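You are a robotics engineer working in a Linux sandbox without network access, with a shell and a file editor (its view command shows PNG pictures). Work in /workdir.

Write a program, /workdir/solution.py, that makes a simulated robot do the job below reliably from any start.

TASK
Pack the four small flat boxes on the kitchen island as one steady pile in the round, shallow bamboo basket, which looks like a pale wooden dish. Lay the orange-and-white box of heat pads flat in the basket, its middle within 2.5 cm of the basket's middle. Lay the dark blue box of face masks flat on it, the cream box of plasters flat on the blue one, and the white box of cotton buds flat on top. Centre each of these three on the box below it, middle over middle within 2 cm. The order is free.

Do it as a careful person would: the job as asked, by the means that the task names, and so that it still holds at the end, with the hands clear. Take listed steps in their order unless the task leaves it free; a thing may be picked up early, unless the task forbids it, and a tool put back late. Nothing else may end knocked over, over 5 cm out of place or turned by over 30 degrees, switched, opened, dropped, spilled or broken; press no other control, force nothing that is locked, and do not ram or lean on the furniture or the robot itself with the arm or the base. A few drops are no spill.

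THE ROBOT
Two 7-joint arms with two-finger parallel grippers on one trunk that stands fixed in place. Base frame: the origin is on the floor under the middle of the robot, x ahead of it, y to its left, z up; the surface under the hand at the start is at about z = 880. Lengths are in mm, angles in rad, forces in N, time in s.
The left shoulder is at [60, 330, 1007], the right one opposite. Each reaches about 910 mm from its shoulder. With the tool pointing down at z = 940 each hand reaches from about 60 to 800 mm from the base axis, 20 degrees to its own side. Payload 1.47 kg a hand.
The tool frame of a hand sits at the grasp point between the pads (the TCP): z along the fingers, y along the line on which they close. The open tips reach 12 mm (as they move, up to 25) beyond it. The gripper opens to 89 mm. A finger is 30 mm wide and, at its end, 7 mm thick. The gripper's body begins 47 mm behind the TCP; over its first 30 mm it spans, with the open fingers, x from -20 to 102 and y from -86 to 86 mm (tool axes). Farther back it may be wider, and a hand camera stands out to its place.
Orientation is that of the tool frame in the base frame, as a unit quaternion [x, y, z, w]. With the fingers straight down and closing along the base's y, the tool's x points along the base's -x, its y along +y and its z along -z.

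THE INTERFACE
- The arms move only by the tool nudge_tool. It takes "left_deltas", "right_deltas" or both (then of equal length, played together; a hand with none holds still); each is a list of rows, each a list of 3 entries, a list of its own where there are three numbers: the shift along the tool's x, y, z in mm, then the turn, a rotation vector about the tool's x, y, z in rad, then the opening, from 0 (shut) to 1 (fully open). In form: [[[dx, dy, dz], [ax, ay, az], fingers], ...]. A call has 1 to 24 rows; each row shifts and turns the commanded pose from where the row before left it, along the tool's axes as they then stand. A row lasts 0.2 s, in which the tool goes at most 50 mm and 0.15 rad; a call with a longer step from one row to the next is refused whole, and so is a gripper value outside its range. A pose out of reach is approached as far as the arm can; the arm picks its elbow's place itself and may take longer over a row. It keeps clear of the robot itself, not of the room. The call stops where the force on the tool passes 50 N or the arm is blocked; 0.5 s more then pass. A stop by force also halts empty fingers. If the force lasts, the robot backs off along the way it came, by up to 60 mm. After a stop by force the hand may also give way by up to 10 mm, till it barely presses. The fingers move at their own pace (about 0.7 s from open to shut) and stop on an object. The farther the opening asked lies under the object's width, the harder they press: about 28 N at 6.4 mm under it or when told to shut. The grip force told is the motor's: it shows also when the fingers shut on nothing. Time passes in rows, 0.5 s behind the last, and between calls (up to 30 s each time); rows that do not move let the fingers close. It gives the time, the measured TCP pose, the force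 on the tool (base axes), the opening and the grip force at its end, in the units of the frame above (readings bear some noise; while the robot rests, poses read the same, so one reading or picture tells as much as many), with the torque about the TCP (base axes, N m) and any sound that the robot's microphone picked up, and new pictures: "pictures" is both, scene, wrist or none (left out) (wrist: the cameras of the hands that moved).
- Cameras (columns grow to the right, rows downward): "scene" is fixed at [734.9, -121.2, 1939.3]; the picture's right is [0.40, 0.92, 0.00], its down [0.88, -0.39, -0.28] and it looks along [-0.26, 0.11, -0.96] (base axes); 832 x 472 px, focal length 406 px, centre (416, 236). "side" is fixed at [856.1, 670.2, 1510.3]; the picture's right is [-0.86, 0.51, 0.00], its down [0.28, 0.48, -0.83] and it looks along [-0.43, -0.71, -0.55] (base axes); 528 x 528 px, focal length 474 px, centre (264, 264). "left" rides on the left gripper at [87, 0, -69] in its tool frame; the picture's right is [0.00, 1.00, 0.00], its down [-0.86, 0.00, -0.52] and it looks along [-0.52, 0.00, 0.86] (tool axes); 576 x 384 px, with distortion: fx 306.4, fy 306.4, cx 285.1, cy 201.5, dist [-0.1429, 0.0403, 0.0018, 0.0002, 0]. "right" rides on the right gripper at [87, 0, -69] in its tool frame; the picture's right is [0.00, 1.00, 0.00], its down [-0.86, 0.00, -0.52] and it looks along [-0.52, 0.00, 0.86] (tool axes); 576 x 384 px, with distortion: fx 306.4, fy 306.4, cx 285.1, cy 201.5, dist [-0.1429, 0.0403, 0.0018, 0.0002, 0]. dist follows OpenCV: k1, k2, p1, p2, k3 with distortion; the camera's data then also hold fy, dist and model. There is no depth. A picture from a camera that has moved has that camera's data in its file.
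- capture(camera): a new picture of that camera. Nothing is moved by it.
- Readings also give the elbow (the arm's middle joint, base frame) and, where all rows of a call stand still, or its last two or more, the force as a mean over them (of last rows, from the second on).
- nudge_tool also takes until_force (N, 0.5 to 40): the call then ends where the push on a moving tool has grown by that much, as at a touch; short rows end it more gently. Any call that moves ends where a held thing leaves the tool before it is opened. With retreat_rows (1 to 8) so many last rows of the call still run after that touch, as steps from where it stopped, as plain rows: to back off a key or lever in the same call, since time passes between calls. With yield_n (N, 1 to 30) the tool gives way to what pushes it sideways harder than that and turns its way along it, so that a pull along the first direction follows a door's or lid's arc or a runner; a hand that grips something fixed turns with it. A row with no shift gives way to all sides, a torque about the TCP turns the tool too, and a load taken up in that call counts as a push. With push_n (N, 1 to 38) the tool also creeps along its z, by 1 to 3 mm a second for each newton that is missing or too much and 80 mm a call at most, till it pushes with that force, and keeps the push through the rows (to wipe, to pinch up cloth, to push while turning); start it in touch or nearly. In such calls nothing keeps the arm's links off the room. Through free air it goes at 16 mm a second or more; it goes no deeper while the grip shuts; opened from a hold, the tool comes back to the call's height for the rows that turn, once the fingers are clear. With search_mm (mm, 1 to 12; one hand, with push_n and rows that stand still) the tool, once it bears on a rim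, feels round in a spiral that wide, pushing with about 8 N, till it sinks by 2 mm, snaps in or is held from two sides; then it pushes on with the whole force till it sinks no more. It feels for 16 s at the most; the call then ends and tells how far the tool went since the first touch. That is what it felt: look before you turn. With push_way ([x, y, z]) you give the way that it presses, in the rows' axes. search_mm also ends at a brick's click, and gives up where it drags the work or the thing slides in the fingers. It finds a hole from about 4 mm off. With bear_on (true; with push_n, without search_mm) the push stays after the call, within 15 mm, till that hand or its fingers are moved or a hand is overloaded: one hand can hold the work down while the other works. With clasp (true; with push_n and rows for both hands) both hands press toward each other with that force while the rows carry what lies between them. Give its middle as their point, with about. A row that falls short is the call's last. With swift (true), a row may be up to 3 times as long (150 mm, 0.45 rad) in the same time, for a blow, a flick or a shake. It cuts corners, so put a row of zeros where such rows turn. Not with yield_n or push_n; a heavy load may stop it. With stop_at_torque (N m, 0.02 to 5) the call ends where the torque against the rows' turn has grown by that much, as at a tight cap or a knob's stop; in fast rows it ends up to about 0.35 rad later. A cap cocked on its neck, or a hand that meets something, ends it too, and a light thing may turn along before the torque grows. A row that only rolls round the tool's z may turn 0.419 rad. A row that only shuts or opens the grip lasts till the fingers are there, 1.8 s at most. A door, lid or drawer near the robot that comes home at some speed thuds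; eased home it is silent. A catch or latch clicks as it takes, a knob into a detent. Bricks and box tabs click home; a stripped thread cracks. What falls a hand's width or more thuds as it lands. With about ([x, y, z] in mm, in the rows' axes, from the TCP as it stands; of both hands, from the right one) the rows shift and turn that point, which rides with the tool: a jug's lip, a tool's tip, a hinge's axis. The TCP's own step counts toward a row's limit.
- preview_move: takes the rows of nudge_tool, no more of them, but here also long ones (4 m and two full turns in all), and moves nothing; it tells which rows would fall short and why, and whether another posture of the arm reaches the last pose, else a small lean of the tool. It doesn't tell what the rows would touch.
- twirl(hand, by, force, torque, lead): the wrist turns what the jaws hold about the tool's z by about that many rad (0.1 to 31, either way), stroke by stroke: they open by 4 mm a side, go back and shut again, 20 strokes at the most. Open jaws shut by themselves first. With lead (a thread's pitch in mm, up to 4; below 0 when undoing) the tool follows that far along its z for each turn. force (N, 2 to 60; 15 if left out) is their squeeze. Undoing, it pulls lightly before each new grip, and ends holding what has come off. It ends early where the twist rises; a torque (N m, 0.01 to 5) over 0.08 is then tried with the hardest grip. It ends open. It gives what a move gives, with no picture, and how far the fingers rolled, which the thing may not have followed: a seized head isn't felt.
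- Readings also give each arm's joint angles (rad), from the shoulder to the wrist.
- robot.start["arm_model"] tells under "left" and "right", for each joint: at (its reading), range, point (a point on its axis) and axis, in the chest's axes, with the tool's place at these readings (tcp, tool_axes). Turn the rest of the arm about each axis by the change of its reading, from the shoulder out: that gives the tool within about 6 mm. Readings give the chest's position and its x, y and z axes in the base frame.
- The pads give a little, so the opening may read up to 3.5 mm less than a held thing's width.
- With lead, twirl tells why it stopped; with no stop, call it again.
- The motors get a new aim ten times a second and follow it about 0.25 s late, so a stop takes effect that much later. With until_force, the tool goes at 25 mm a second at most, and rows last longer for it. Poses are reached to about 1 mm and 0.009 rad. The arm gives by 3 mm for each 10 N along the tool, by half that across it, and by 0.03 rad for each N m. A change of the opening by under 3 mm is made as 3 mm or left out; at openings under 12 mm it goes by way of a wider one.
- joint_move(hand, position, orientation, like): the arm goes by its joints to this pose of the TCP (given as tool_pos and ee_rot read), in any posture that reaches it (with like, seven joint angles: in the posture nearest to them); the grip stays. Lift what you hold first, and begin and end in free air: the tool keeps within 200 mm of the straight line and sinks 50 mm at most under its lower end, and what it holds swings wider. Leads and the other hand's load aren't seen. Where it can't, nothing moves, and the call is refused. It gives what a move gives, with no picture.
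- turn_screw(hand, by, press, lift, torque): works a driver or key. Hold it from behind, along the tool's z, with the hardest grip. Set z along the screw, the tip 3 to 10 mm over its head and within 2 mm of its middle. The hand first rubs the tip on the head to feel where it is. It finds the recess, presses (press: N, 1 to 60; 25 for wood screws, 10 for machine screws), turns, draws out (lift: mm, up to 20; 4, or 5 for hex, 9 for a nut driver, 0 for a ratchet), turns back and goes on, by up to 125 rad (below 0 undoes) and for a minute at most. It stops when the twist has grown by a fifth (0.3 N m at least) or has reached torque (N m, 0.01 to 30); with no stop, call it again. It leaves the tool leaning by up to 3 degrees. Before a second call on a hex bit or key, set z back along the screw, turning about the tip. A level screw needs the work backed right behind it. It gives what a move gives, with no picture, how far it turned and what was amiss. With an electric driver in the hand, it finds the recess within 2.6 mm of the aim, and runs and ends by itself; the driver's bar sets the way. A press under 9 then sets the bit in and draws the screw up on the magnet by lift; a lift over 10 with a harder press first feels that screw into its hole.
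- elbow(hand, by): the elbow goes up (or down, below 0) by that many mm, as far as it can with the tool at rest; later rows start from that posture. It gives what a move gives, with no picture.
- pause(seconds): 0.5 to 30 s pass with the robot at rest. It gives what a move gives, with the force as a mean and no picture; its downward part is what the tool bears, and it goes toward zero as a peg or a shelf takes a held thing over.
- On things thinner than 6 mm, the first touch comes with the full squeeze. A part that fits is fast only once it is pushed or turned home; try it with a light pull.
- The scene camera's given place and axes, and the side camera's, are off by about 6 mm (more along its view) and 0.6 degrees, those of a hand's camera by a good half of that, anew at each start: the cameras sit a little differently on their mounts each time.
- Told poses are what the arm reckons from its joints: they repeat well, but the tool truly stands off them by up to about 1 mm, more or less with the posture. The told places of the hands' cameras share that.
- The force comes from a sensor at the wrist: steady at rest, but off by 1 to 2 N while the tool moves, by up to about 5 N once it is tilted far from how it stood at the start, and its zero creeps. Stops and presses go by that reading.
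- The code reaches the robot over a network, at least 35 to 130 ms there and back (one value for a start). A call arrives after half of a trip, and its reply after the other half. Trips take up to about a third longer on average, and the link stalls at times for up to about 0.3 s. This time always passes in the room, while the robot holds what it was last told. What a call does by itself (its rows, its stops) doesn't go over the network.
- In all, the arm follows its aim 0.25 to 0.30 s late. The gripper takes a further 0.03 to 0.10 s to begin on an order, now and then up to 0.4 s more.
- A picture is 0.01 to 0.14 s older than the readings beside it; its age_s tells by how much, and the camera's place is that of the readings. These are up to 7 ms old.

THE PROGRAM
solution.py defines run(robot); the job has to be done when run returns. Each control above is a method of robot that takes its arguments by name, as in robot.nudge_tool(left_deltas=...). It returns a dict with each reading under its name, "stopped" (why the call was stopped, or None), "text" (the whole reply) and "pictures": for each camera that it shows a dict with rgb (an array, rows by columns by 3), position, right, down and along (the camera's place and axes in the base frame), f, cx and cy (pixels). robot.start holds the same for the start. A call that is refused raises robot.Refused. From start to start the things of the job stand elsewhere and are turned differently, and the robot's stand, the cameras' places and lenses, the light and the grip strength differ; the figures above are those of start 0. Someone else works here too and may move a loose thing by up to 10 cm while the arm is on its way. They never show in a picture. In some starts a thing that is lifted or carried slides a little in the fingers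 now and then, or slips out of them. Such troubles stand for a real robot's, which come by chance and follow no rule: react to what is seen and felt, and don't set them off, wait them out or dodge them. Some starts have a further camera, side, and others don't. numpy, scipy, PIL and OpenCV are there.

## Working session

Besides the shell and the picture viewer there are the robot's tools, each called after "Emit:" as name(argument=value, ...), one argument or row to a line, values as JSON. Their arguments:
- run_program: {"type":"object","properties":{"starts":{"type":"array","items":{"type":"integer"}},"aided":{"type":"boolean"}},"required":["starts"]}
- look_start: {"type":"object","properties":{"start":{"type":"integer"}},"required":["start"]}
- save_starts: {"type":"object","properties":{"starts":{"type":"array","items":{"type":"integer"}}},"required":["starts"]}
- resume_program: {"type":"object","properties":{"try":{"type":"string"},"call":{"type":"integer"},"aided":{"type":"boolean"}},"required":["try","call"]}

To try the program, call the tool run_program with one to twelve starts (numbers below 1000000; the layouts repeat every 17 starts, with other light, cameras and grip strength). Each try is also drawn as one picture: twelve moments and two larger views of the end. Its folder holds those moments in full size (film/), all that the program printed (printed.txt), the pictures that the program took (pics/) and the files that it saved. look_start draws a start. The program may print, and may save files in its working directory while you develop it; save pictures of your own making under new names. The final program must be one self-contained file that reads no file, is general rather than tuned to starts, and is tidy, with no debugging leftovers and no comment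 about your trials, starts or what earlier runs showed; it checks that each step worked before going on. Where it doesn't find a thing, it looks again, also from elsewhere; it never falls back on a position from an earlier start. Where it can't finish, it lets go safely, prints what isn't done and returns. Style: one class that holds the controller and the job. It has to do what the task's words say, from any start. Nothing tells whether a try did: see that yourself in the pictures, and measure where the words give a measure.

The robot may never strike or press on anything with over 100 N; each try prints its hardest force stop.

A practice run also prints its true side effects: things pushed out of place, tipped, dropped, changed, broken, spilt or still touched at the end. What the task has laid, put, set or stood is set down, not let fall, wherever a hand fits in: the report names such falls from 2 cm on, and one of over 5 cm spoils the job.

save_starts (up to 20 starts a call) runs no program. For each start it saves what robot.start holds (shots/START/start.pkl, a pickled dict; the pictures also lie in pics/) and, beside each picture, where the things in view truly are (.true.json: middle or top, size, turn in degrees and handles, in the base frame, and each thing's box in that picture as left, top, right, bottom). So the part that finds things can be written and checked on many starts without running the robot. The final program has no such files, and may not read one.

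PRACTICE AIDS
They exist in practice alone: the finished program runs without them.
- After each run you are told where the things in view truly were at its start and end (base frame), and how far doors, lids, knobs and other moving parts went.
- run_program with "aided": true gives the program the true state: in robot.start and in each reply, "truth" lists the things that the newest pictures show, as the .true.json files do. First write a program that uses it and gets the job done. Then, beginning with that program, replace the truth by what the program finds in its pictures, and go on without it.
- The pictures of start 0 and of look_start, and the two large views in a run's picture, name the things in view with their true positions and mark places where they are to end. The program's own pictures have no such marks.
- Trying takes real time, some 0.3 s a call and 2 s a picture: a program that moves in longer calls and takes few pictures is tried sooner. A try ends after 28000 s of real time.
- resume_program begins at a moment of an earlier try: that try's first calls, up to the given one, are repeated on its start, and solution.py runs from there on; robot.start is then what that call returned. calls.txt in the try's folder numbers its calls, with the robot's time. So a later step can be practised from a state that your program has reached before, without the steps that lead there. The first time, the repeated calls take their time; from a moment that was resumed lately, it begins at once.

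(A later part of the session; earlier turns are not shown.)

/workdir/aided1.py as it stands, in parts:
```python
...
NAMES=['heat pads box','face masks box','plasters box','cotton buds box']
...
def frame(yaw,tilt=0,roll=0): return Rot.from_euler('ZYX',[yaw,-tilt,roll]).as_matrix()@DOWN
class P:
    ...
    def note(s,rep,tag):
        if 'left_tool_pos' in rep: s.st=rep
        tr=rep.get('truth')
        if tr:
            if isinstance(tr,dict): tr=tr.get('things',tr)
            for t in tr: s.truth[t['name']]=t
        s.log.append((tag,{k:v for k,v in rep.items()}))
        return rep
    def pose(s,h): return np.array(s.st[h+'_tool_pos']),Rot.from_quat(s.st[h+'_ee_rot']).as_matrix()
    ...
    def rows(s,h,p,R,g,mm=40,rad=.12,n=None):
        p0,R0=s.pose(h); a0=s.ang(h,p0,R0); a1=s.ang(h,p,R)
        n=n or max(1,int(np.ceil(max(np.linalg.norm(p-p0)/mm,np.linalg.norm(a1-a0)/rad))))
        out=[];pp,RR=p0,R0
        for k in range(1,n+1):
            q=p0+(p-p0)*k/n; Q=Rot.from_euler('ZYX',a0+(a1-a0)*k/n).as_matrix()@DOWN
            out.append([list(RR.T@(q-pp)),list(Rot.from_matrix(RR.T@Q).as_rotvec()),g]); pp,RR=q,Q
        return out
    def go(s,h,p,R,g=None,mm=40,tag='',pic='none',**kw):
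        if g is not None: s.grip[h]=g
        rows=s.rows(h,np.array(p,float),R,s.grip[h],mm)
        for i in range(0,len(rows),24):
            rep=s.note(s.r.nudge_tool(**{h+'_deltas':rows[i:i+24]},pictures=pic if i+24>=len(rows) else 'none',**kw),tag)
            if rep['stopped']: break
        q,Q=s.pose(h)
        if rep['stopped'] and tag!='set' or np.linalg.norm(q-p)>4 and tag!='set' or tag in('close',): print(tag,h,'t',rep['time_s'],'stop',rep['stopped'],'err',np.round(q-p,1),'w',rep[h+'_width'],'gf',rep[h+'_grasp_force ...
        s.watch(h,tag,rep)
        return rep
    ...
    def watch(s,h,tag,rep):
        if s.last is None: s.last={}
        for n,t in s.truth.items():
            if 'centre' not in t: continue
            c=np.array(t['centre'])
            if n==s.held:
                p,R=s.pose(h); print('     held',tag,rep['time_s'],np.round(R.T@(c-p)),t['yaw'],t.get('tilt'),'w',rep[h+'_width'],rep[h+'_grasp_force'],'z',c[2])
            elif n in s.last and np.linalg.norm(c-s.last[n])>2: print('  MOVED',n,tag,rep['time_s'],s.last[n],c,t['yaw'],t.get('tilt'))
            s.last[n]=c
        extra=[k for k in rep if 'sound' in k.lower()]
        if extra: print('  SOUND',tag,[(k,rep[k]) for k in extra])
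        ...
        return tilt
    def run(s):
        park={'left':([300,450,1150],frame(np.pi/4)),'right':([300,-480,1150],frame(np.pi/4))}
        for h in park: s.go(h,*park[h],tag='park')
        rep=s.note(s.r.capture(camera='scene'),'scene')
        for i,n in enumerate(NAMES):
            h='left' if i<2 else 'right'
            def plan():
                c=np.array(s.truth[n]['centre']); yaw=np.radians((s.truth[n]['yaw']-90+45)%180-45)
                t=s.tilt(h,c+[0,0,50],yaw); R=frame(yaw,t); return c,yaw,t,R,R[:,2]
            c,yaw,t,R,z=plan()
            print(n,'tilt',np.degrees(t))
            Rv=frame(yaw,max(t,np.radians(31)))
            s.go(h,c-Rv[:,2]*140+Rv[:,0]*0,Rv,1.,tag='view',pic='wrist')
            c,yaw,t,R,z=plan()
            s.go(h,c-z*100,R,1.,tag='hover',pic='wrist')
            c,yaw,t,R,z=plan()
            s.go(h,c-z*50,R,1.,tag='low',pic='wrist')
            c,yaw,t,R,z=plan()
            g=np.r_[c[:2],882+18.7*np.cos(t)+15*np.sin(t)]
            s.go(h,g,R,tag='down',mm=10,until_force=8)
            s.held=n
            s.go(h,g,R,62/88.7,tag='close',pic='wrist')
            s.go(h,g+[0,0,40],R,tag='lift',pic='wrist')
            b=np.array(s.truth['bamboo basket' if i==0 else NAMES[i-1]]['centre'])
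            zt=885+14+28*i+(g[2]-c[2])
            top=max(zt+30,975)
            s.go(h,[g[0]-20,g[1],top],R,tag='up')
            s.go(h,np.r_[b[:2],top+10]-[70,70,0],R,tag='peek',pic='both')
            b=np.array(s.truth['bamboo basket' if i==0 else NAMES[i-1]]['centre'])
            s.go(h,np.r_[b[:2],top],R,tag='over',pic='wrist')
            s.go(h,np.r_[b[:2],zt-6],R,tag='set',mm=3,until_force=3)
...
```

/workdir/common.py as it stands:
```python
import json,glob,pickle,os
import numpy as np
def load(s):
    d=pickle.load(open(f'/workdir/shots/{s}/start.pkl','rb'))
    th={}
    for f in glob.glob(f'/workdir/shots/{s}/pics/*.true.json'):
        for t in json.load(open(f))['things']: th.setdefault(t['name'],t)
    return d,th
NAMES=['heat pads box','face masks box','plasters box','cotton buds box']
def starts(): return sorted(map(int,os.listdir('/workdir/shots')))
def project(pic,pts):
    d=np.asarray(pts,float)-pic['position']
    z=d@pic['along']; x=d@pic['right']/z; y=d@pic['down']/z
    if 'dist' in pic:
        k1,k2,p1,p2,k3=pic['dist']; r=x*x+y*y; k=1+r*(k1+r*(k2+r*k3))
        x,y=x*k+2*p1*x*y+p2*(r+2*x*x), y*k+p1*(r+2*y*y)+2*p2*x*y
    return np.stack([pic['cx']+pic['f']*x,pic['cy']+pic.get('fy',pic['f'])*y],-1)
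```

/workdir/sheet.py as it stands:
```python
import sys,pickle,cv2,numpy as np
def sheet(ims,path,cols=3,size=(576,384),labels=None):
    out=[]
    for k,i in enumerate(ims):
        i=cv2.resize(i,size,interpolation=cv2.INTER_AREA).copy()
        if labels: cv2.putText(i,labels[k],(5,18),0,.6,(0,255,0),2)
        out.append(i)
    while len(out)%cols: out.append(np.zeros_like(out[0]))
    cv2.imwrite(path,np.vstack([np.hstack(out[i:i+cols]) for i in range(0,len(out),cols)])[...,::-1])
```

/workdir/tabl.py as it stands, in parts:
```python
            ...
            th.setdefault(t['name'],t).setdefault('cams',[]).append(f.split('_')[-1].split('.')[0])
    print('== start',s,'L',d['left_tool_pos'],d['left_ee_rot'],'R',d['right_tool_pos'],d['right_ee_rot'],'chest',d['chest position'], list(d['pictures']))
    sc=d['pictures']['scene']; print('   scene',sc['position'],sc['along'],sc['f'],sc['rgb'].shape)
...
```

```bash
cd /workdir; ls runs; python3 - <<'E'
from sheet import *; from common import *
from scipy.spatial.transform import Rotation as Rot
log=pickle.load(open('runs/006_start15/log.pkl','rb'))
ims=[]
for tag,r in log:
    if tag in('w88','w76','side'):
        p=r['pictures']['right']; P=np.array(r['left_tool_pos']); R=Rot.from_quat(r['left_ee_rot']).as_matrix()
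        k=2.5
        u,v=np.meshgrid(np.arange(-110,110,1/k),np.arange(-150,35,1/k))
        if tag=='side': pts=P+u[...,None]*R[:,0]+v[...,None]*R[:,2]+30*R[:,1]
        else: pts=P+u[...,None]*R[:,1]+v[...,None]*R[:,2]-0*R[:,0]
        m=project(p,pts).astype(np.float32)
        im=cv2.remap(p['rgb'],m[...,0],m[...,1],cv2.INTER_CUBIC)
        im=(255*(im/255.)**.6).astype(np.uint8)
        for g in range(-100,101,20): cv2.line(im,(int((g+110)*k),0),(int((g+110)*k),999),(0,255,0),1); cv2.putText(im,str(g),(int((g+110)*k),12),0,.4,(255,0,0))
        for g in range(-140,31,20): cv2.line(im,(0,int((g+150)*k)),(999,int((g+150)*k)),(0,255,0),1); cv2.putText(im,str(g),(0,int((g+150)*k)),0,.4,(255,0,0))
        ims.append(im)
cv2.imwrite('viz/a.png',np.hstack(ims)[...,::-1])
E
```

```text
003_start15
004_start0
004_start10
004_start11
004_start15
004_start5
004_start7
005_start15
006_start15
```

View /workdir/viz/a.png

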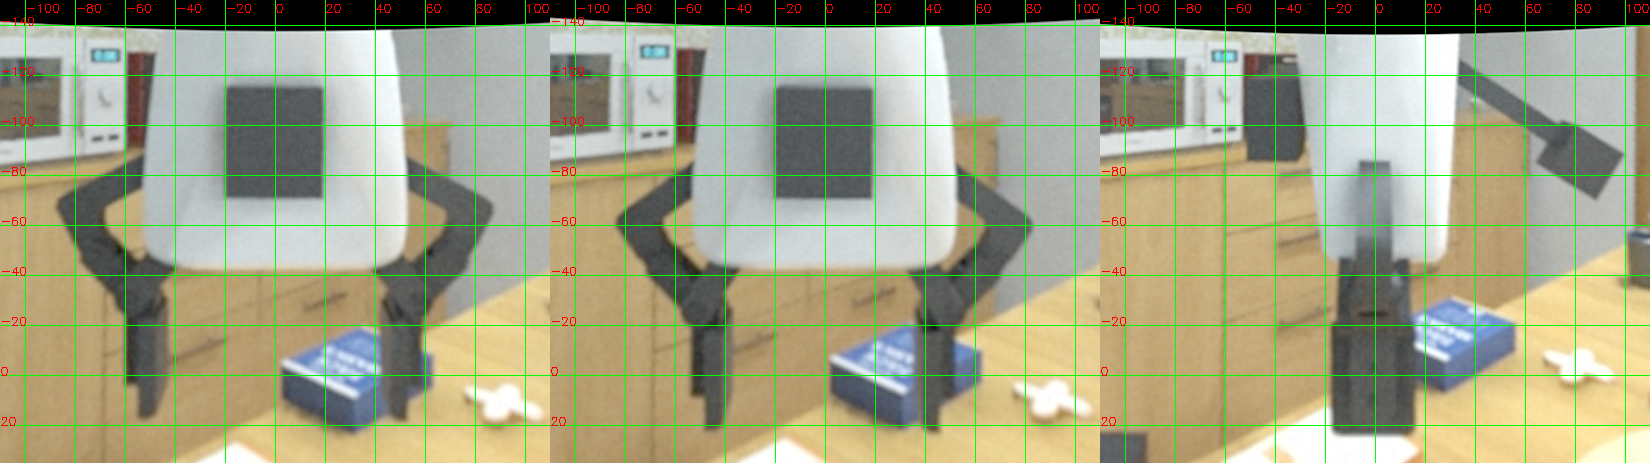

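```bash
cd /workdir; python3 - <<'E'
s=open('/workdir/aided1.py').read()
s=s.replace("            if 'centre' not in t: continue","            if 'centre' not in t or 'cucumber' in n: continue")
a=s.index("    def run(s)")
s=s[:a]+"""    def run(s):
        park={'left':([300,450,1150],frame(np.pi/4)),'right':([300,-480,1150],frame(np.pi/4))}
        for h in park: s.go(h,*park[h],tag='park')
        s.note(s.r.capture(camera='scene'),'scene')
        h='right'; n=NAMES[2]; R=frame(np.pi/4,.15)
        for w,F in ((40,3),(0,6)):
            c=np.array(s.truth[n]['centre'])
            s.go(h,c+[0,0,80],R,w/88.7,tag='hover',pic='wrist')
            s.go(h,c+[0,0,25],R,tag='set',mm=3,until_force=2)
            rep=s.note(s.r.nudge_tool(right_deltas=[[[0,0,0],[0,0,0],w/88.7]]*3+[[[0,4,0],[0,0,0],w/88.7]]*5,push_n=F,pictures='wrist'),'drag')
            print(rep['stopped'],rep['right_tool_pos'],rep['right_force']); s.watch(h,'drag',rep)
            s.go(h,s.pose(h)[0]+[0,0,40],R,1.,tag='up',pic='wrist')
        c=np.array(s.truth[n]['centre'])
        s.go(h,c+[0,0,60],R,1.,tag='x'); s.go(h,c+[0,0,9],R,tag='down',mm=10,until_force=8); s.go(h,c+[0,0,9],R,.7,tag='close')
        s.go(h,c+[0,0,60],R,tag='x')
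        s.go(h,[560,-100,1080],frame(np.radians(90),np.radians(80)),tag='x')
        s.go('left',[480,130,1080],frame(np.radians(-70),np.radians(80)),tag='x',pic='wrist')
        s.go('left',[520,60,1130],frame(np.radians(-70),np.radians(70)),tag='x',pic='wrist')
        s.go('left',*park['left'],tag='park')
        s.go(h,c+[0,0,60],R,tag='x'); s.go(h,c+[0,0,5],R,tag='set',mm=3,until_force=3); s.go(h,s.pose(h)[0],R,1.,tag='x'); s.go(h,c+[0,0,60],R,tag='x')
        pickle.dump(s.log,open('log.pkl','wb'))
def run(robot): P(robot).run()
"""
open('/workdir/solution.py','w').write(s)
E
```

```text
(no output)
```

Emit:
run_program(
  starts=[11],
  aided=true,
)

```text
start 11: the program ran to its end; ended at 62 s after 24 calls; force stops 0; side effects: none; picture: runs/007_start11/film.png
truly, at the start (base frame, mm): heat pads box middle [265.0, 151.0, 894.0], turned 135.0 degrees; fruit basket top [569.0, 40.0, 885.0], turned -44.0 degrees; face masks box middle [412.0, 155.0, 894.0], turned 135.0 degrees; plasters box middle [694.0, -67.0, 894.0], turned 135.0 degrees; cotton buds box middle [815.0, -249.0, 894.0], turned 135.0 degrees; bamboo basket middle [569.0, 40.0, 904.0], turned -44.0 degrees; mandarin peel middle [565.0, 325.0, 884.0], turned 135.0 degrees; carrot top middle [619.0, 272.0, 894.0], turned 175.0 degrees; cabbage core middle [671.0, 220.0, 896.0], turned -145.0 degrees; utensil top drawer middle [481.0, 71.0, 748.0], slid to 0.0 (shut 0.0, open 276.0)
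truly, at the end (base frame, mm): heat pads box middle [265.0, 151.0, 894.0], turned 135.0 degrees; fruit basket top [569.0, 40.0, 885.0], turned -44.0 degrees; face masks box middle [412.0, 155.0, 894.0], turned 135.0 degrees; plasters box middle [724.0, -95.0, 894.0], turned 135.0 degrees; cotton buds box middle [815.0, -249.0, 894.0], turned 135.0 degrees; radish grating dish middle [778.0, 92.0, 892.0], turned 135.0 degrees; bamboo basket middle [569.0, 40.0, 904.0], turned -44.0 degrees; pickling cucumber middle [903.0, 46.0, 903.0], turned 127.0 degrees; wooden board middle [909.0, 39.0, 886.0], turned 135.0 degrees; pickling cucumber middle [935.0, 14.0, 903.0], turned 135.0 degrees; seasoning top drawer middle [791.0, -242.0, 729.0], slid to 0.0 (shut 0.0, open 276.0); mandarin half middle [1020.0, -58.0, 902.0], turned 135.0 degrees; wooden pestle middle [742.0, 219.0, 891.0], turned 143.0 degrees; small plate middle [1039.0, -78.0, 891.0], turned 135.0 degrees; cabbage core middle [671.0, 220.0, 896.0], turned -145.0 degrees; yuzu half middle [1059.0, -98.0, 902.0], turned 135.0 degrees
truly, parts that move: utensil top drawer slides from 0 (shut) to 276 (open) mm: 0 at the start, 0 to 0 on the way, 0 at the end; seasoning top drawer slides from 0 (shut) to 276 (open) mm: 0 at the start, 0 to 0 on the way, 0 at the end
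None [708.8, -78.7, 934.1] [-1.3, 0.8, 2.6]
  MOVED plasters box drag 22.1 [694. -67. 894.] [708. -79. 894.] 135.0 0
None [722.3, -90.6, 934.3] [-3.0, 0.4, 6.0]
  MOVED plasters box drag 30.8 [708. -79. 894.] [722. -92. 894.] 136.0 0
up right t 32.1 stop None err [-0.4 -1.2 -5.7] w 88.7 gf 0.1 F [-0.4, -0.2, -0.5]
  MOVED plasters box up 32.1 [722. -92. 894.] [724. -95. 894.] 136.0 0
close right t 37.0 stop None err [-0.8 -0.5  0.3] w 68.7 gf 16.7 F [0.0, -0.5, -0.5]
  MOVED plasters box x 38.0 [723. -95. 894.] [725. -95. 944.] 136.0 0
  MOVED plasters box x 41.1 [725. -95. 944.] [ 559.  -90. 1078.] 180.0 72
  MOVED plasters box x 55.3 [ 559.  -90. 1078.] [725. -94. 945.] 135.0 1
  MOVED plasters box set 59.8 [725. -94. 945.] [724. -95. 894.] 135.0 0
```

```bash
cd /workdir; python3 - <<'E'
from sheet import *
log=pickle.load(open('runs/007_start11/log.pkl','rb'))
ims=[r['pictures']['left']['rgb'] for tag,r in log if tag=='x' and 'left' in r.get('pictures',{})]
sheet(ims,'viz/a.png',cols=2)
E
```

```text
(no output)
```

View /workdir/viz/a.png

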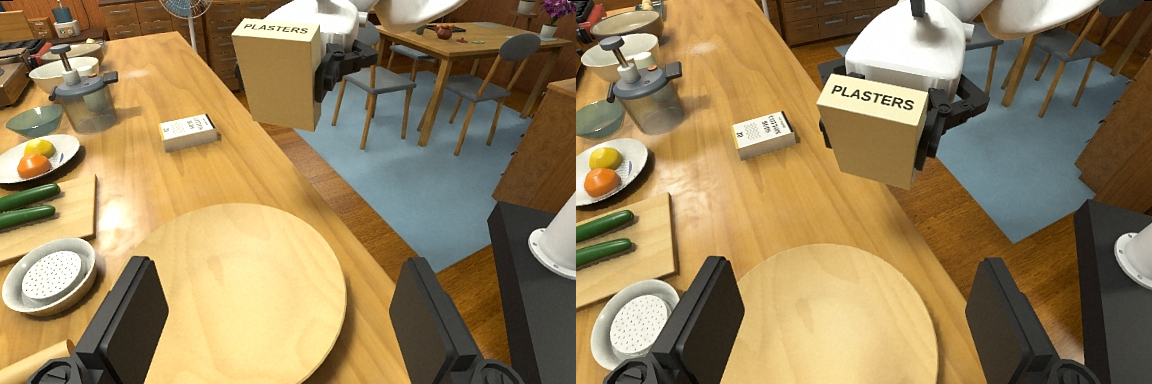

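```bash
cd /workdir; cat > mktpl.py <<'E'
from sheet import *; from common import *
K=3; M=12
X,Y=np.meshgrid((np.arange((100+2*M)*K)+.5)/K-50-M,(np.arange((70+2*M)*K)+.5)/K-35-M,indexing='ij')
allv={n:[] for n in NAMES}
for f in sorted(glob.glob('runs/00[34]*/log.pkl')):
    for tag,r in pickle.load(open(f,'rb')):
        if tag not in('view','hover','low','back'): continue
        for c,p in r['pictures'].items():
            for t in r['truth']:
                if t['name'] in NAMES and t['tilt']==0:
                    a=np.radians(t['yaw']-90); u=np.array([np.cos(a),np.sin(a),0]); v=np.array([-u[1],u[0],0])
                    C=np.array(t['centre'])+[0,0,14]
                    d=C-p['position']
                    if np.linalg.norm(d)>260 or d@p['along']/np.linalg.norm(d)<.95: continue
                    m=project(p,C+X[...,None]*u+Y[...,None]*v).astype(np.float32)
                    if m[...,1].min()<0 or m[...,1].max()>384: continue
                    allv[t['name']].append(cv2.remap(p['rgb'],m[...,0],m[...,1],cv2.INTER_CUBIC))
pickle.dump(allv,open('viz/allv.pkl','wb'))
print({n:len(v) for n,v in allv.items()})
ims=[];lb=[]
for n,v in allv.items():
    v=v[:22]+[v[0]*0]*(22-len(v)); ims+=v; lb+=[str(i) for i in range(22)]
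sheet(ims,'viz/a.png',cols=22,size=(75,99),labels=lb)
E
python3 mktpl.py
```

```text
{'heat pads box': 35, 'face masks box': 38, 'plasters box': 30, 'cotton buds box': 26}
```

View /workdir/viz/a.png

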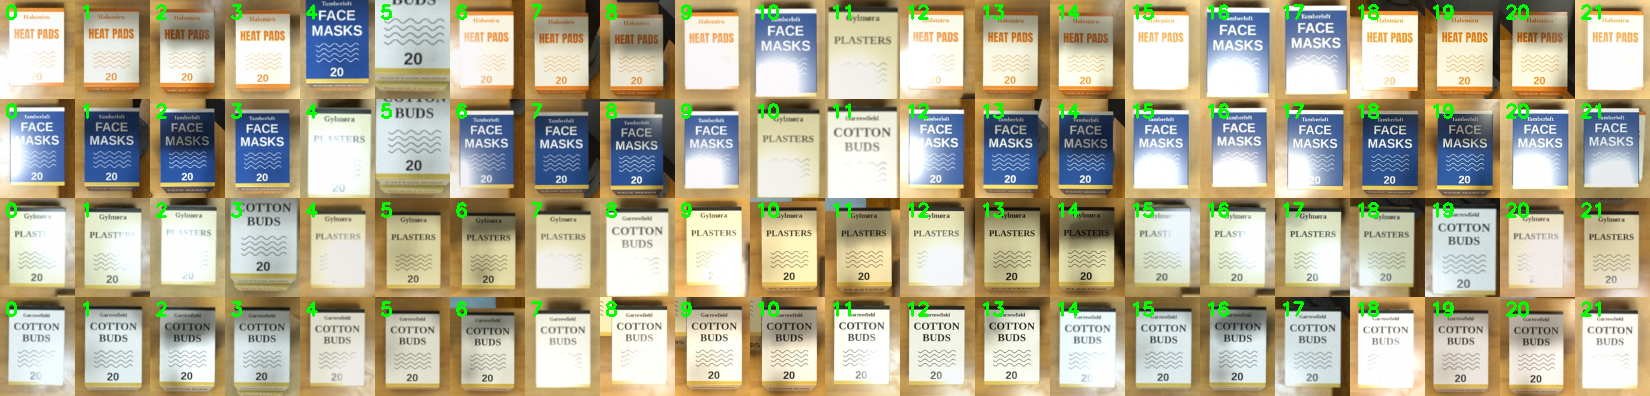

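```bash
cd /workdir; cat > mktpl2.py <<'E'
from sheet import *; from common import *
allv=pickle.load(open('viz/allv.pkl','rb'))
pick={NAMES[0]:[1,7,13,2,8],NAMES[1]:[1,3,7,13,18],NAMES[2]:[5,10,13,21],NAMES[3]:[1,5,9,12,15,19]}
K=3;M=12
out=[];res={}
for n in NAMES:
    ch=0 if 'masks' in n else 2
    def hp(im):
        g=np.log(im[...,ch].astype(np.float32)+20); return g-cv2.GaussianBlur(g,(0,0),12)
    ref=allv[n][pick[n][0]]
    mask=np.zeros(ref.shape[:2],np.uint8); mask[M*K:-M*K,M*K:-M*K]=1
    acc=[]
    for i in pick[n]:
        im=allv[n][i]; W=np.eye(3,dtype=np.float32)
        r=cv2.matchTemplate(hp(im),hp(ref)[M*K:-M*K,M*K:-M*K],cv2.TM_CCOEFF_NORMED); _,_,_,l=cv2.minMaxLoc(r); W[0,2]=l[0];W[1,2]=l[1]
        T=hp(ref)[M*K:-M*K,M*K:-M*K]
        for b in (9,3): cc,W=cv2.findTransformECC(T,hp(im),W,cv2.MOTION_HOMOGRAPHY,(3,100,1e-6),None,b)
        W=W@np.array([[1,0,-M*K],[0,1,-M*K],[0,0,1]],np.float32)
        acc.append(cv2.warpPerspective(im,W,ref.shape[1::-1],flags=cv2.INTER_CUBIC|cv2.WARP_INVERSE_MAP).astype(np.float32))
    m=np.mean(acc,0); res[n]=m
    # outline: strongest colour step near each nominal side
    G=cv2.GaussianBlur(m,(0,0),1)
    def edge(prof,nom):
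        d=np.linalg.norm(np.gradient(prof,axis=0),axis=1); lo=nom-16; w=d[lo:nom+17]
        pk=[(round((lo+i+.5)/K-M,1),round(float(w[i]),1)) for i in range(1,len(w)-1) if w[i]>w[i-1] and w[i]>=w[i+1] and w[i]>2]
        return pk
    print(n)
    for a,b in((60,100),(270,310)): print(' cols',edge(G[a:b].mean(0),M*K),edge(G[a:b].mean(0),(M+70)*K))
    for a,b in((45,65),(215,235)): print(' rows',edge(G[:,a:b].mean(1),M*K),edge(G[:,a:b].mean(1),(M+100)*K))
    v=np.clip(m,0,255).astype(np.uint8).copy(); cv2.rectangle(v,(M*K,M*K),((M+70)*K,(M+100)*K),(0,255,0),1); out.append(v)
pickle.dump(res,open('viz/mean.pkl','wb'))
cv2.imwrite('viz/a.png',cv2.resize(np.hstack(out),None,fx=1.4,fy=1.4)[...,::-1])
E
python3 mktpl2.py
```

```text
heat pads box
 cols [(-0.8, 23.3)] [(68.2, 33.0)]
 cols [(-0.8, 51.4)] [(68.5, 52.3), (70.2, 2.1), (71.5, 2.4), (72.8, 2.5)]
 rows [(-1.8, 10.4), (2.5, 25.3)] [(95.2, 20.8), (96.2, 31.8), (98.8, 3.2), (100.5, 2.9), (102.2, 4.9), (104.2, 4.7)]
 rows [(-1.8, 9.1), (-0.2, 2.6), (2.5, 17.5)] [(95.2, 5.1), (96.5, 14.4), (99.5, 2.2), (102.2, 3.2), (104.2, 2.5)]
face masks box
 cols [(-0.2, 26.7)] [(68.8, 8.9), (73.8, 2.2)]
 cols [(-0.2, 27.8)] [(68.8, 18.9)]
 rows [(-1.2, 23.3), (1.5, 2.9), (3.5, 44.5)] [(95.8, 13.6), (97.2, 49.4), (99.5, 4.5), (100.8, 4.5), (102.8, 16.1)]
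 rows [(-0.8, 29.1), (1.8, 2.6), (3.8, 37.8)] [(97.5, 41.4), (102.8, 7.4)]
plasters box
 cols [(2.8, 26.6), (4.2, 2.1)] [(70.2, 20.4)]
 cols [(2.8, 36.3)] [(69.8, 42.1)]
 rows [(-1.8, 4.4), (5.2, 17.6)] [(96.5, 21.7), (101.2, 13.6)]
 rows [(-1.8, 3.6)] [(96.5, 18.4), (99.8, 3.5), (100.8, 16.2), (103.2, 2.6)]
cotton buds box
 cols [(0.8, 38.9)] [(72.2, 28.5)]
 cols [(0.5, 45.7)] [(69.2, 5.7), (71.5, 34.3)]
 rows [(-0.8, 12.8), (3.2, 46.3)] [(95.5, 28.1), (98.8, 4.6), (100.2, 6.3), (103.2, 15.7)]
 rows [(-0.5, 19.0), (3.8, 46.8)] [(95.5, 21.5), (99.2, 3.2), (100.2, 5.6), (103.5, 16.5)]
```

View /workdir/viz/a.png

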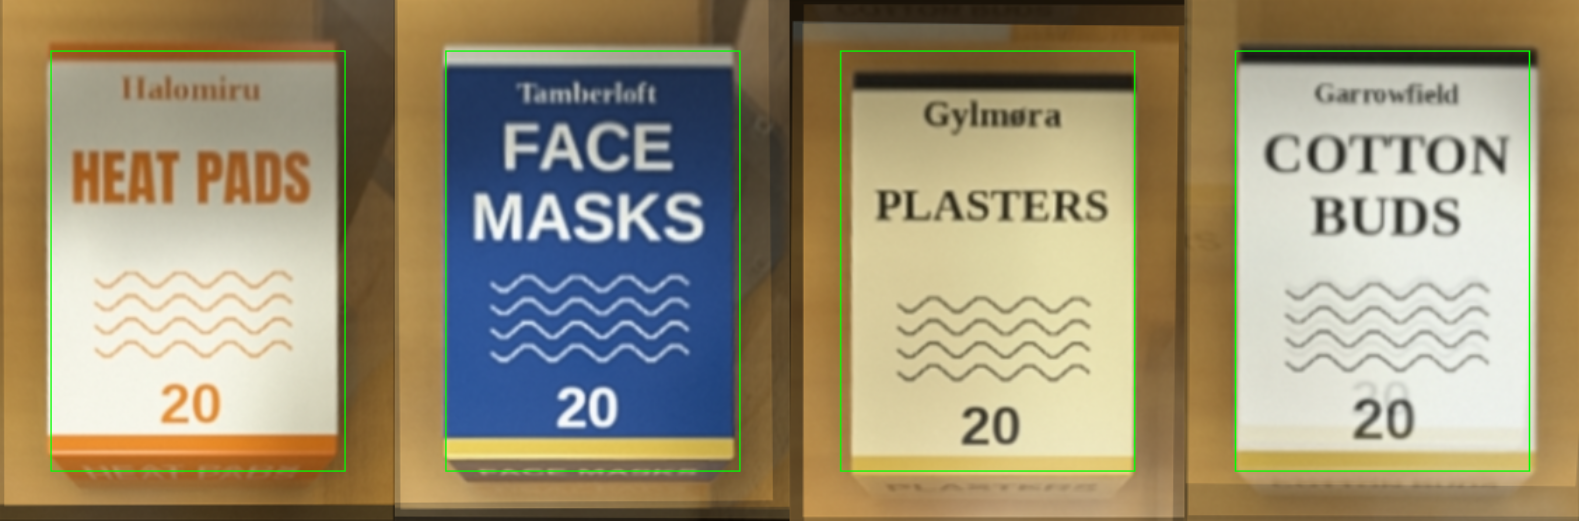

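```bash
cd /workdir; sed -i 's/m=np.mean(acc,0)/m=np.median(acc,0)/' mktpl2.py; python3 mktpl2.py >/dev/null
cat > mktpl3.py <<'E'
from sheet import *; from common import *
import base64,io
from PIL import Image
res=pickle.load(open('viz/mean.pkl','rb')); K=3;M=12
C={NAMES[0]:[(-.8,-1.8),(68.2,-1.8),(68.5,96.5),(-.8,96.2)],
   NAMES[1]:[(-.2,-1.2),(68.8,-.8),(68.8,97.5),(-.2,97.2)],
   NAMES[2]:[(2.9,5.1),(70.3,5.8),(69.8,100.8),(2.7,101.2)],
   NAMES[3]:[(.8,-.8),(72.3,-.5),(71.4,100.2),(.5,100.2)]}
T=[]
for n in NAMES:
    src=(np.array(C[n],np.float32)+M)*K-.5; dst=np.array([(0,0),(70,0),(70,100),(0,100)],np.float32)*3-.5
    im=cv2.warpPerspective(res[n],cv2.getPerspectiveTransform(src,dst),(210,300),flags=cv2.INTER_CUBIC)
    im=cv2.copyMakeBorder(im[4:-4,4:-4],4,4,4,4,cv2.BORDER_REPLICATE)
    print(n,np.median(im[150:260].reshape(-1,3),0))
    if 'masks' in n: g=im[...,0]; bright=im[...,2]; L=cv2.morphologyEx(g,cv2.MORPH_OPEN,np.ones((25,25))); g=g/cv2.GaussianBlur(np.clip(im[...,2].max(1,keepdims=True),0,255)*np.ones((1,210),np.float32),(0,0),25)
    else:
        g=im[...,2]; L=cv2.morphologyEx(g,cv2.MORPH_CLOSE,np.ones((25,25))); L[:18]=L[18]; L[-20:]=L[-21]; g=g/cv2.GaussianBlur(L,(0,0),5)
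    t=cv2.resize(g,(35,50),interpolation=cv2.INTER_AREA)
    if 'masks' in n: lo,hi=np.percentile(t,35),np.percentile(t,99)
    else: lo,hi=t.min(),.965
    T.append(np.clip((t-lo)/(hi-lo),0,1))
A=np.round(np.hstack(T)*7).astype(np.uint8)
im=Image.fromarray(A,'P'); im.putpalette([int(round(i*255/7)) for i in range(8) for _ in range(3)])
b=io.BytesIO(); im.save(b,'PNG',optimize=True,bits=4); s=base64.b64encode(b.getvalue()).decode(); print(len(s))
open('tpl.b64','w').write(s)
G=cv2.imdecode(np.frombuffer(base64.b64decode(s),np.uint8),0)
from scipy.spatial.transform import Rotation as Rot
d,th=load(3); p=d['pictures']['left']; P=np.array(d['left_tool_pos']); R=Rot.from_quat(d['left_ee_rot']).as_matrix()
log=pickle.load(open('runs/004_start0/log.pkl','rb')); tag,d=[x for x in log if x[0]=='back'][2]; p=d['pictures']['right']; P=np.array(d['right_tool_pos']); R=Rot.from_quat(d['right_ee_rot']).as_matrix()
v=cv2.resize((255*(p['rgb'][230:]/255.)**.6).astype(np.uint8),None,fx=2.5,fy=2.5,interpolation=cv2.INTER_CUBIC)
for sg in(1,-1):
    pts=np.array([(-16,44.4,-25),(-16,44.4,12),(16,44.4,12),(16,51.4,12),(16,51.4,0),(12,57.4,0),(12,57.4,-25)])*[1,sg,1]
    m=(project(p,P+pts@R.T)-[0,230]+.5)*2.5
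    cv2.polylines(v,[m.astype(np.int32)],False,(0,255,0),1)
G=cv2.resize(G,None,fx=6,fy=6,interpolation=cv2.INTER_NEAREST); G=np.pad(G,((0,0),(0,1440-840)))
cv2.imwrite('viz/a.png',np.vstack([np.dstack([G]*3),v[...,::-1]]))
E
python3 mktpl3.py
```

```text
heat pads box [241.45909 237.51173 218.04034]
face masks box [ 45.611885  81.969894 146.6445  ]
plasters box [219.29526 208.92581 165.11983]
cotton buds box [223.44308 228.53508 223.47293]
1840
```

View /workdir/viz/a.png

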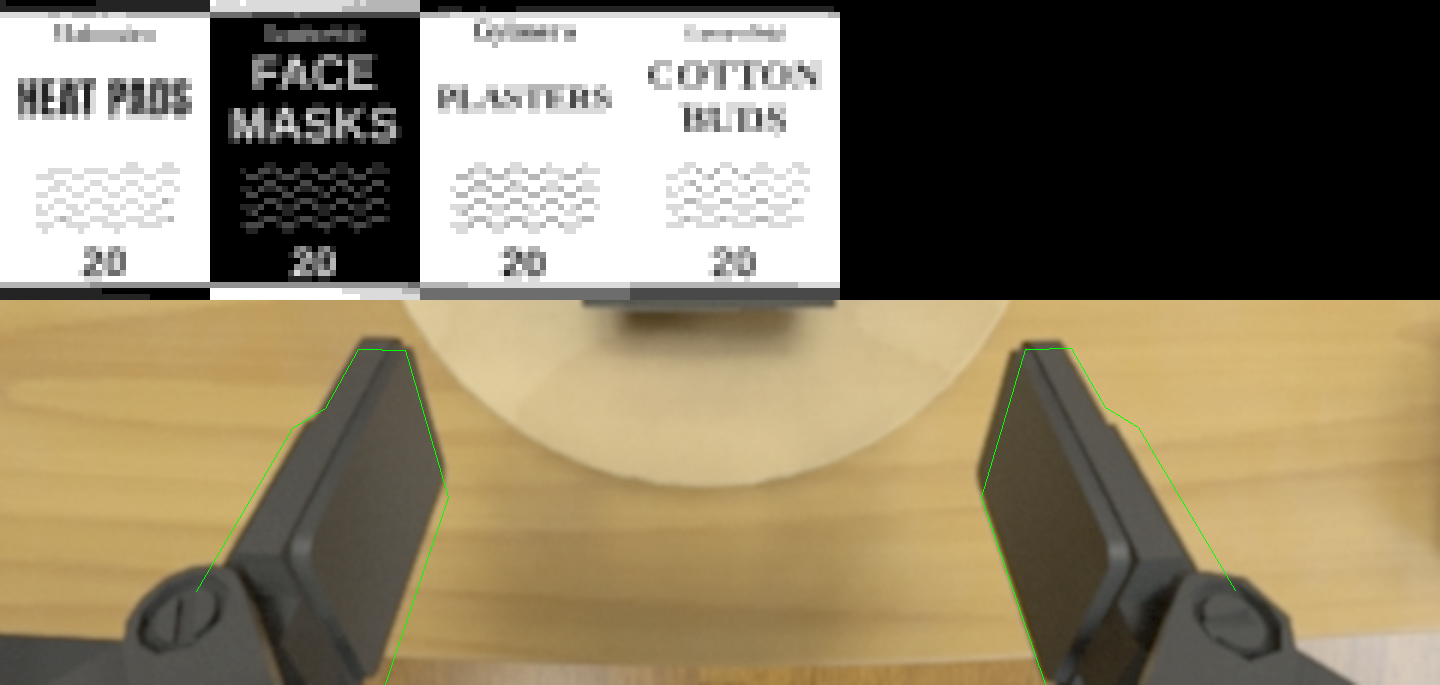

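```bash
cd /workdir; cat > percep.py <<'E'
import base64
import cv2
import numpy as np
from scipy.optimize import least_squares
from scipy.spatial.transform import Rotation as Rot

BOXES = ("heat pads", "face masks", "plasters", "cotton buds")
CHANNEL = dict(zip(BOXES, (2, 0, 2, 2)))
LENGTH, WIDTH, HEIGHT = 100.0, 70.0, 28.0
TABLE = 880.0
UP = np.array([0.0, 0.0, 1.0])
PRINTS = open('/workdir/tpl.b64').read()

class Eyes:
    def __init__(self):
        sheet = cv2.imdecode(np.frombuffer(base64.b64decode(PRINTS), np.uint8), cv2.IMREAD_GRAYSCALE)
        self.prints = dict(zip(BOXES, np.hsplit(sheet.astype(np.float32) / 255, 4)))
        self.patterns = {}

    @staticmethod
    def view(picture):
        view = dict(picture)
        view["axes"] = np.array([picture[k] for k in ("right", "down", "along")], float)
        view["position"] = np.array(picture["position"], float)
        view["free"] = np.ones(picture["rgb"].shape[:2], np.float32)
        return view

    @staticmethod
    def project(view, points):
        local = (np.asarray(points) - view["position"]) @ view["axes"].T
        depth = np.maximum(local[..., 2], 1.0)
        x, y = local[..., 0] / depth, local[..., 1] / depth
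        if view.get("dist") is not None:
            k1, k2, p1, p2, k3 = view["dist"]
            r = np.minimum(x * x + y * y, 4.0)
            gain = 1 + r * (k1 + r * (k2 + r * k3))
            x, y = (x * gain + 2 * p1 * x * y + p2 * (r + 2 * x * x),
                    y * gain + 2 * p2 * x * y + p1 * (r + 2 * y * y))
        pixels = np.stack([view["cx"] + view["f"] * x, view["cy"] + view.get("fy", view["f"]) * y], -1)
        return np.clip(pixels, -2000, 2000).astype(np.float32)

    def smooth(self, view, point, step):
        """The picture, blurred so that it can be sampled every step mm around a point."""
        sigma = 0.4 * step * view["f"] / np.linalg.norm(point - view["position"])
        image = view["rgb"].astype(np.float32)
        return cv2.GaussianBlur(image, (0, 0), sigma) if sigma > 0.5 else image

    def sample(self, view, image, points):
        pixels = self.project(view, points)
        return (cv2.remap(image, pixels, None, cv2.INTER_LINEAR, borderMode=cv2.BORDER_REPLICATE),
                cv2.remap(view["free"], pixels, None, cv2.INTER_LINEAR))

    @staticmethod
    def grid(middle, axes, half, step):
        a, b = (np.arange(-n, n + 1) * step for n in np.ceil(np.array(half) / step))
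        return middle + a[:, None, None] * axes[:, 0] + b[None, :, None] * axes[:, 1]

    @staticmethod
    def edges(image, floor):
        image = cv2.GaussianBlur(image, (0, 0), 0.7)
        slope = np.dstack(np.gradient(image))
        return (slope / np.sqrt((slope ** 2).sum(2, keepdims=True) + floor ** 2)).astype(np.float32)

    def pattern(self, name, degrees):
        if (name, degrees) not in self.patterns:
            around = 0.8 if name == "face masks" else 0.3
            warp = cv2.getRotationMatrix2D((17, 24.5), degrees, 2 / STEP)
            n = int(64 / STEP)
            warp[:, 2] += (n - 17, n - 24.5)
            image = cv2.warpAffine(cv2.GaussianBlur(self.prints[name], (0, 0), BL), warp, (2 * n + 1,) * 2, borderValue=around)
            field = self.edges(image, TF)
            self.patterns[name, degrees] = field / (field ** 2).sum()
        return self.patterns[name, degrees]

    def candidates(self, view, name, middle, half, axes=np.eye(3), turns=range(0, 360, 8), count=3):
        points = self.grid(middle, axes, np.array(half) + 64, STEP)
        image, free = self.sample(view, self.smooth(view, middle, STEP)[..., CHANNEL[name]], points)
        field = self.edges(image, IF) * cv2.erode(free, np.ones((3, 3)))[..., None]
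        scores = np.array([cv2.matchTemplate(field, self.pattern(name, t), cv2.TM_CCORR) for t in turns])
        best, found, n = scores.max(0), [], int(64 / STEP)
        for _ in range(count):
            i, j = np.unravel_index(best.argmax(), best.shape)
            frame = axes @ Rot.from_euler("z", turns[scores[:, i, j].argmax()], degrees=True).as_matrix()
            found.append(dict(name=name, centre=points[i + n, j + n] - frame[:, 2] * HEIGHT / 2, frame=frame, coarse=best[i, j]))
            cv2.circle(best, (int(j), int(i)), 6, -1.0, -1)
        return found

    @staticmethod
    def contrast(image, weight, blur, floor):
        def mean(values, sigma):
            return cv2.GaussianBlur(values * weight, (0, 0), sigma) / (cv2.GaussianBlur(weight, (0, 0), sigma) + 1e-4)
        detail = mean(image, blur) - mean(image, 3.0)
        detail = (weight * detail / np.sqrt(mean(detail ** 2, 4.0) + floor ** 2)).ravel()
        return detail / (np.linalg.norm(detail) + 1e-6)

    def fit(self, view, box, moves):
        """moves: rows of (shift, turn) in the base frame along which the box may move."""
        name, moves = box["name"], np.array(moves, float)
        image = self.smooth(view, box["centre"], 1.0)[..., CHANNEL[name]].copy()
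        x, y = np.meshgrid(np.arange(100) - 49.5, np.arange(70) - 34.5, indexing="ij")
        face = np.dstack([x, y, np.full_like(x, HEIGHT / 2)])
        pixel = np.linalg.norm(box["centre"] - view["position"]) / view["f"]

        def pose(q):
            shift, turn = np.split(q @ moves, 2)
            return box["centre"] + shift, Rot.from_rotvec(turn / 50).as_matrix() @ box["frame"]

        def patch(q):
            centre, frame = pose(q)
            return [cv2.resize(a, (35, 50), interpolation=cv2.INTER_AREA)
                    for a in self.sample(view, image, centre + face @ frame.T)]

        q = np.zeros(len(moves))
        for blur in (1.6, 0.7):
            weight = (patch(q)[1] > 0.99).astype(np.float32)
            weight[[0, -1]] = weight[:, [0, -1]] = 0
            model = self.contrast(self.prints[name], weight, np.hypot(blur, 0.25 * pixel), 0.03)

            def miss(p):
                return self.contrast(patch(p)[0], weight, blur, 2.0) - model
            for _ in range(8):
                now = miss(q)
                slopes = np.array([miss(q + 0.3 * e) - miss(q - 0.3 * e) for e in np.eye(len(q))]) / 0.6
                step = -np.linalg.solve(slopes @ slopes.T + 1e-4 * np.eye(len(q)), slopes @ now) * 1.3
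                q = q + step / max(1.0, np.abs(step).max() / 3)
                if np.abs(step).max() < 0.1:
                    break
        centre, frame = pose(q)
        return dict(box, centre=centre, frame=frame, score=float((miss(q) + model) @ model), seen=float(weight.sum() / (33 * 48)))

STEP=2.5; BL=0.5; TF=0.05; IF=6.0
E
cat > data.py <<'E'
from common import *
def pictures(cams,tags=None,pat='runs/*/log.pkl',shots=True):
    if shots:
      for s in starts():
        d,th=load(s)
        for c in cams:
            if c in d['pictures']: yield f's{s}','start',c,d['pictures'][c],th,d
    for f in sorted(glob.glob(pat)):
        log=pickle.load(open(f,'rb')); th={}; st=None
        for k,(tag,r) in enumerate(log):
            if 'left_tool_pos' in r: st=r
            for t in r.get('truth') or []: th[t['name']]=t
            if not th or k==0 or (tags and tag not in tags): continue
            for c in cams:
                if c in r.get('pictures',{}): yield f.split('/')[1]+f':{k}',tag,c,r['pictures'][c],dict(th),st
E
cat > t_scene.py <<'E'
import sys,time
from data import *; import percep; from percep import *
for a in sys.argv[1:]: k,v=a.split('='); setattr(percep,k,float(v))
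E=Eyes(); rows=[]; t0=time.time()
FLAT=np.eye(6)[[0,1,2,5]]
for id,tag,c,p,th,st in pictures(['scene'],tags=['none']):
    v=E.view(p)
    for n in BOXES:
        cs=[E.fit(v,b,FLAT[[0,1,3]]) for b in E.candidates(v,n,np.array([560,0,908.]),(420,480),count=4)]
        tr=np.array(th[n+' box']['centre'])
        good=[b for b in cs if np.linalg.norm((b['centre']-tr)[:2])<35 and b['frame'][0,0]>.5 and b['frame'][1,0]>.5]; bad=[b for b in cs if np.linalg.norm((b['centre']-tr)[:2])>=35]
        g=max(good,key=lambda b:b['score']) if good else None; b=max(bad,key=lambda b:b['score']) if bad else dict(score=0,coarse=0)
        rows.append((id,n,g['coarse'] if g else 0,g['score'] if g else 0,max([x['coarse'] for x in bad]+[0]),b['score'],np.linalg.norm((g['centre']-tr)[:2]) if g else 0))
print('t',(time.time()-t0)/37)
for n in BOXES:
    a=np.array([r[2:] for r in rows if r[1]==n]); print(n,'pct10/50/90',np.round(np.percentile(a,[10,50,90],axis=0).T,2).tolist())
print([(r[0],r[1][:4],round(r[3],2),round(r[5],2)) for r in rows if r[3]<r[5]+.05])
E
OMP_NUM_THREADS=1 python3 t_scene.py
```

```text
t 2.9852031759313635
heat pads pct10/50/90 [[0.62, 0.84, 0.91], [0.64, 0.92, 0.95], [0.65, 0.74, 0.77], [0.75, 0.79, 0.81], [3.16, 10.14, 14.76]]
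face masks pct10/50/90 [[0.69, 0.75, 0.85], [0.89, 0.94, 0.97], [0.4, 0.46, 0.47], [0.14, 0.19, 0.38], [4.57, 10.2, 13.5]]
plasters pct10/50/90 [[0.71, 0.84, 0.89], [0.87, 0.91, 0.95], [0.67, 0.86, 0.9], [0.54, 0.82, 0.84], [6.47, 9.19, 14.1]]
cotton buds pct10/50/90 [[0.83, 0.94, 0.98], [0.89, 0.92, 0.94], [0.61, 0.68, 0.72], [0.41, 0.47, 0.49], [5.72, 9.06, 14.91]]
[('s1', 'heat', 0.62, 0.78), ('s5', 'heat', 0.6, 0.79), ('s7', 'heat', 0.67, 0.8), ('s11', 'heat', 0, 0.74), ('s12', 'heat', 0.82, 0.81), ('s16', 'heat', 0.65, 0.83), ('s17', 'plas', 0.86, 0.82), ('s18', 'plas', 0.79, 0.83), ('s19', 'heat', 0.67, 0.79), ('s28', 'plas', 0.85, 0.82), ('s30', 'heat', 0.84, 0.79), ('s34', 'plas', 0.87, 0.84), ('s36', 'heat', 0.59, 0.81)]
```

```bash
cd /workdir; cat > t_fing.py <<'E'
import sys
from data import *; from percep import *
E=Eyes()
# silhouette edges of the finger at +y: (from, to), y measured from the pad's face
SEG=[((-15,0,-18),(-15,0,8)),((-11,0,12),(11,0,12)),((16,2.5,12),(16,5,12)),((16,7,10),(16,7,3)),((16,9,-6),(16,9,-18))]
def measure(v,P,R,w,SEG):
    pts=[];nrm=[];seg=[]
    for sg in(1,-1):
        for k,(a,b) in enumerate(SEG):
            line=P+((np.linspace(a,b,8)+[0,w/2,0])*[1,sg,1])@R.T
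            px=E.project(v,line); t=px[-1]-px[0]; n=np.array([t[1],-t[0]])/np.linalg.norm(t)*(-sg)
            pts.append(line); nrm+= [n]*8; seg+=[k]*8
    pts=np.vstack(pts); nrm=np.array(nrm); px=E.project(v,pts)
    s=np.arange(-16,16.1,.25)
    g=cv2.GaussianBlur(v['rgb'][...,0].astype(np.float32),(0,0),.8)
    prof=cv2.remap(g,(px[:,None]+s[None,:,None]*nrm[:,None]).astype(np.float32),None,cv2.INTER_LINEAR)
    d=(prof[:,8:]-prof[:,:-8])/(prof[:,:-8]+40); i=d.argmax(1)
    return pts,nrm,px,s[4:-4][i],d.max(1),np.array(seg)
def solve(v,R,pts,nrm,px,off,ok):
    J=np.array([((E.project(v,pts-R[:,k])-px)*nrm).sum(1) for k in range(3)]).T
    r=least_squares(lambda d:np.r_[(J@d-off)[ok],d*.1],np.zeros(3),loss='soft_l1',f_scale=.5)
    r=least_squares(lambda d:np.r_[(J@d-off)[ok],d*.1],r.x,loss='cauchy',f_scale=.7)
    return r.x,J@r.x-off
if __name__=='__main__':
    O=[];D=[]
    for id,tag,c,p,th,st in pictures(['left','right'],tags=['none']):
        v=E.view(p); P=np.array(st[c+'_tool_pos']); R=Rot.from_quat(st[c+'_ee_rot']).as_matrix()
        pts,nrm,px,off,stg,seg=measure(v,P,R,st[c+'_width'],SEG); O.append(off); D.append(stg)
    O=np.array(O);D=np.array(D)
    np.set_printoptions(linewidth=200,precision=2,suppress=True)
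    print(np.median(O,0).reshape(2,-1,8)); print(np.std(O,0).reshape(2,-1,8).mean(2)); print(np.percentile(D,10,axis=0).reshape(2,-1,8).mean(2))
    print(nrm[::8])
E
python3 t_fing.py
```

```text
[[[-10.12  -6.88  -8.62  -8.75  -9.38  -8.25  -6.12  -4.75]
  [ -3.25  -3.5   -0.62  -0.12  -6.12  -3.38   0.38   6.62]
  [ -2.    -3.88  -3.    -2.62   1.62   3.    -1.38  -0.75]
  [  7.12   9.     9.62   6.38   7.38   9.88   9.12   9.  ]
  [  0.25   1.     1.62   1.62  -0.5   -2.25  -3.38  -1.  ]]

 [[-11.    -9.12  -8.38  -7.88  -6.88  -7.38  -6.88  -8.38]
  [ -4.5   -9.25  -6.    -2.75  -6.75  -2.75  -3.38  -1.38]
  [  3.75   2.5   -1.25  -5.38  -3.62  -4.62  -6.5   -5.38]
  [  2.5    5.88   4.25   5.12   2.     7.5    6.88   7.  ]
  [ -4.38  -6.    -5.62  -3.25  -1.75  -4.12  -4.25  -3.88]]]
[[ 7.95  9.87 10.67  9.99 10.  ]
 [ 8.68  9.71 10.85 10.92  9.74]]
[[0.03 0.   0.01 0.01 0.02]
 [0.03 0.   0.01 0.02 0.02]]
[[ 0.95 -0.32]
 [ 0.96  0.29]
 [ 0.02  1.  ]
 [-0.87  0.49]
 [-0.87  0.5 ]
 [-0.95 -0.32]
 [-0.96  0.29]
 [-0.02  1.  ]
 [ 0.87  0.49]
 [ 0.87  0.5 ]]
```

```bash
cd /workdir; sed -i 's/\*(-sg)/*sg/' t_fing.py; python3 t_fing.py | head -16
```

```text
[[[-1.12  1.62  1.12  1.12  0.88  1.38  0.62 -0.38]
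  [ 1.38  1.88  1.75  1.    0.5   0.38  0.   -1.  ]
  [-4.88 -4.38 -4.5  -5.   -4.88 -4.38 -4.88 -5.  ]
  [-4.   -2.25 -1.88 -2.5  -2.38 -2.   -2.   -1.62]
  [-4.5  -4.25 -4.25 -4.38 -2.88 -4.   -3.88 -2.38]]

 [[-1.88 -1.38 -1.5  -1.5  -1.5  -1.5  -1.5  -1.88]
  [-2.75 -2.62 -3.   -3.   -2.75 -2.88 -2.88 -1.88]
  [-5.5  -5.12 -4.5  -4.25 -4.38 -4.5  -4.25 -3.88]
  [-2.   -0.38  0.25  0.25  0.25  0.38  0.25  0.38]
  [-2.75 -2.25 -2.   -2.5  -2.25 -2.   -2.25 -2.12]]]
[[6.57 7.77 6.08 7.02 7.52]
 [5.6  6.31 5.86 6.31 6.33]]
[[0.12 0.1  0.09 0.3  0.39]
 [0.61 0.44 0.19 0.38 0.61]]
[[-0.95  0.32]
```

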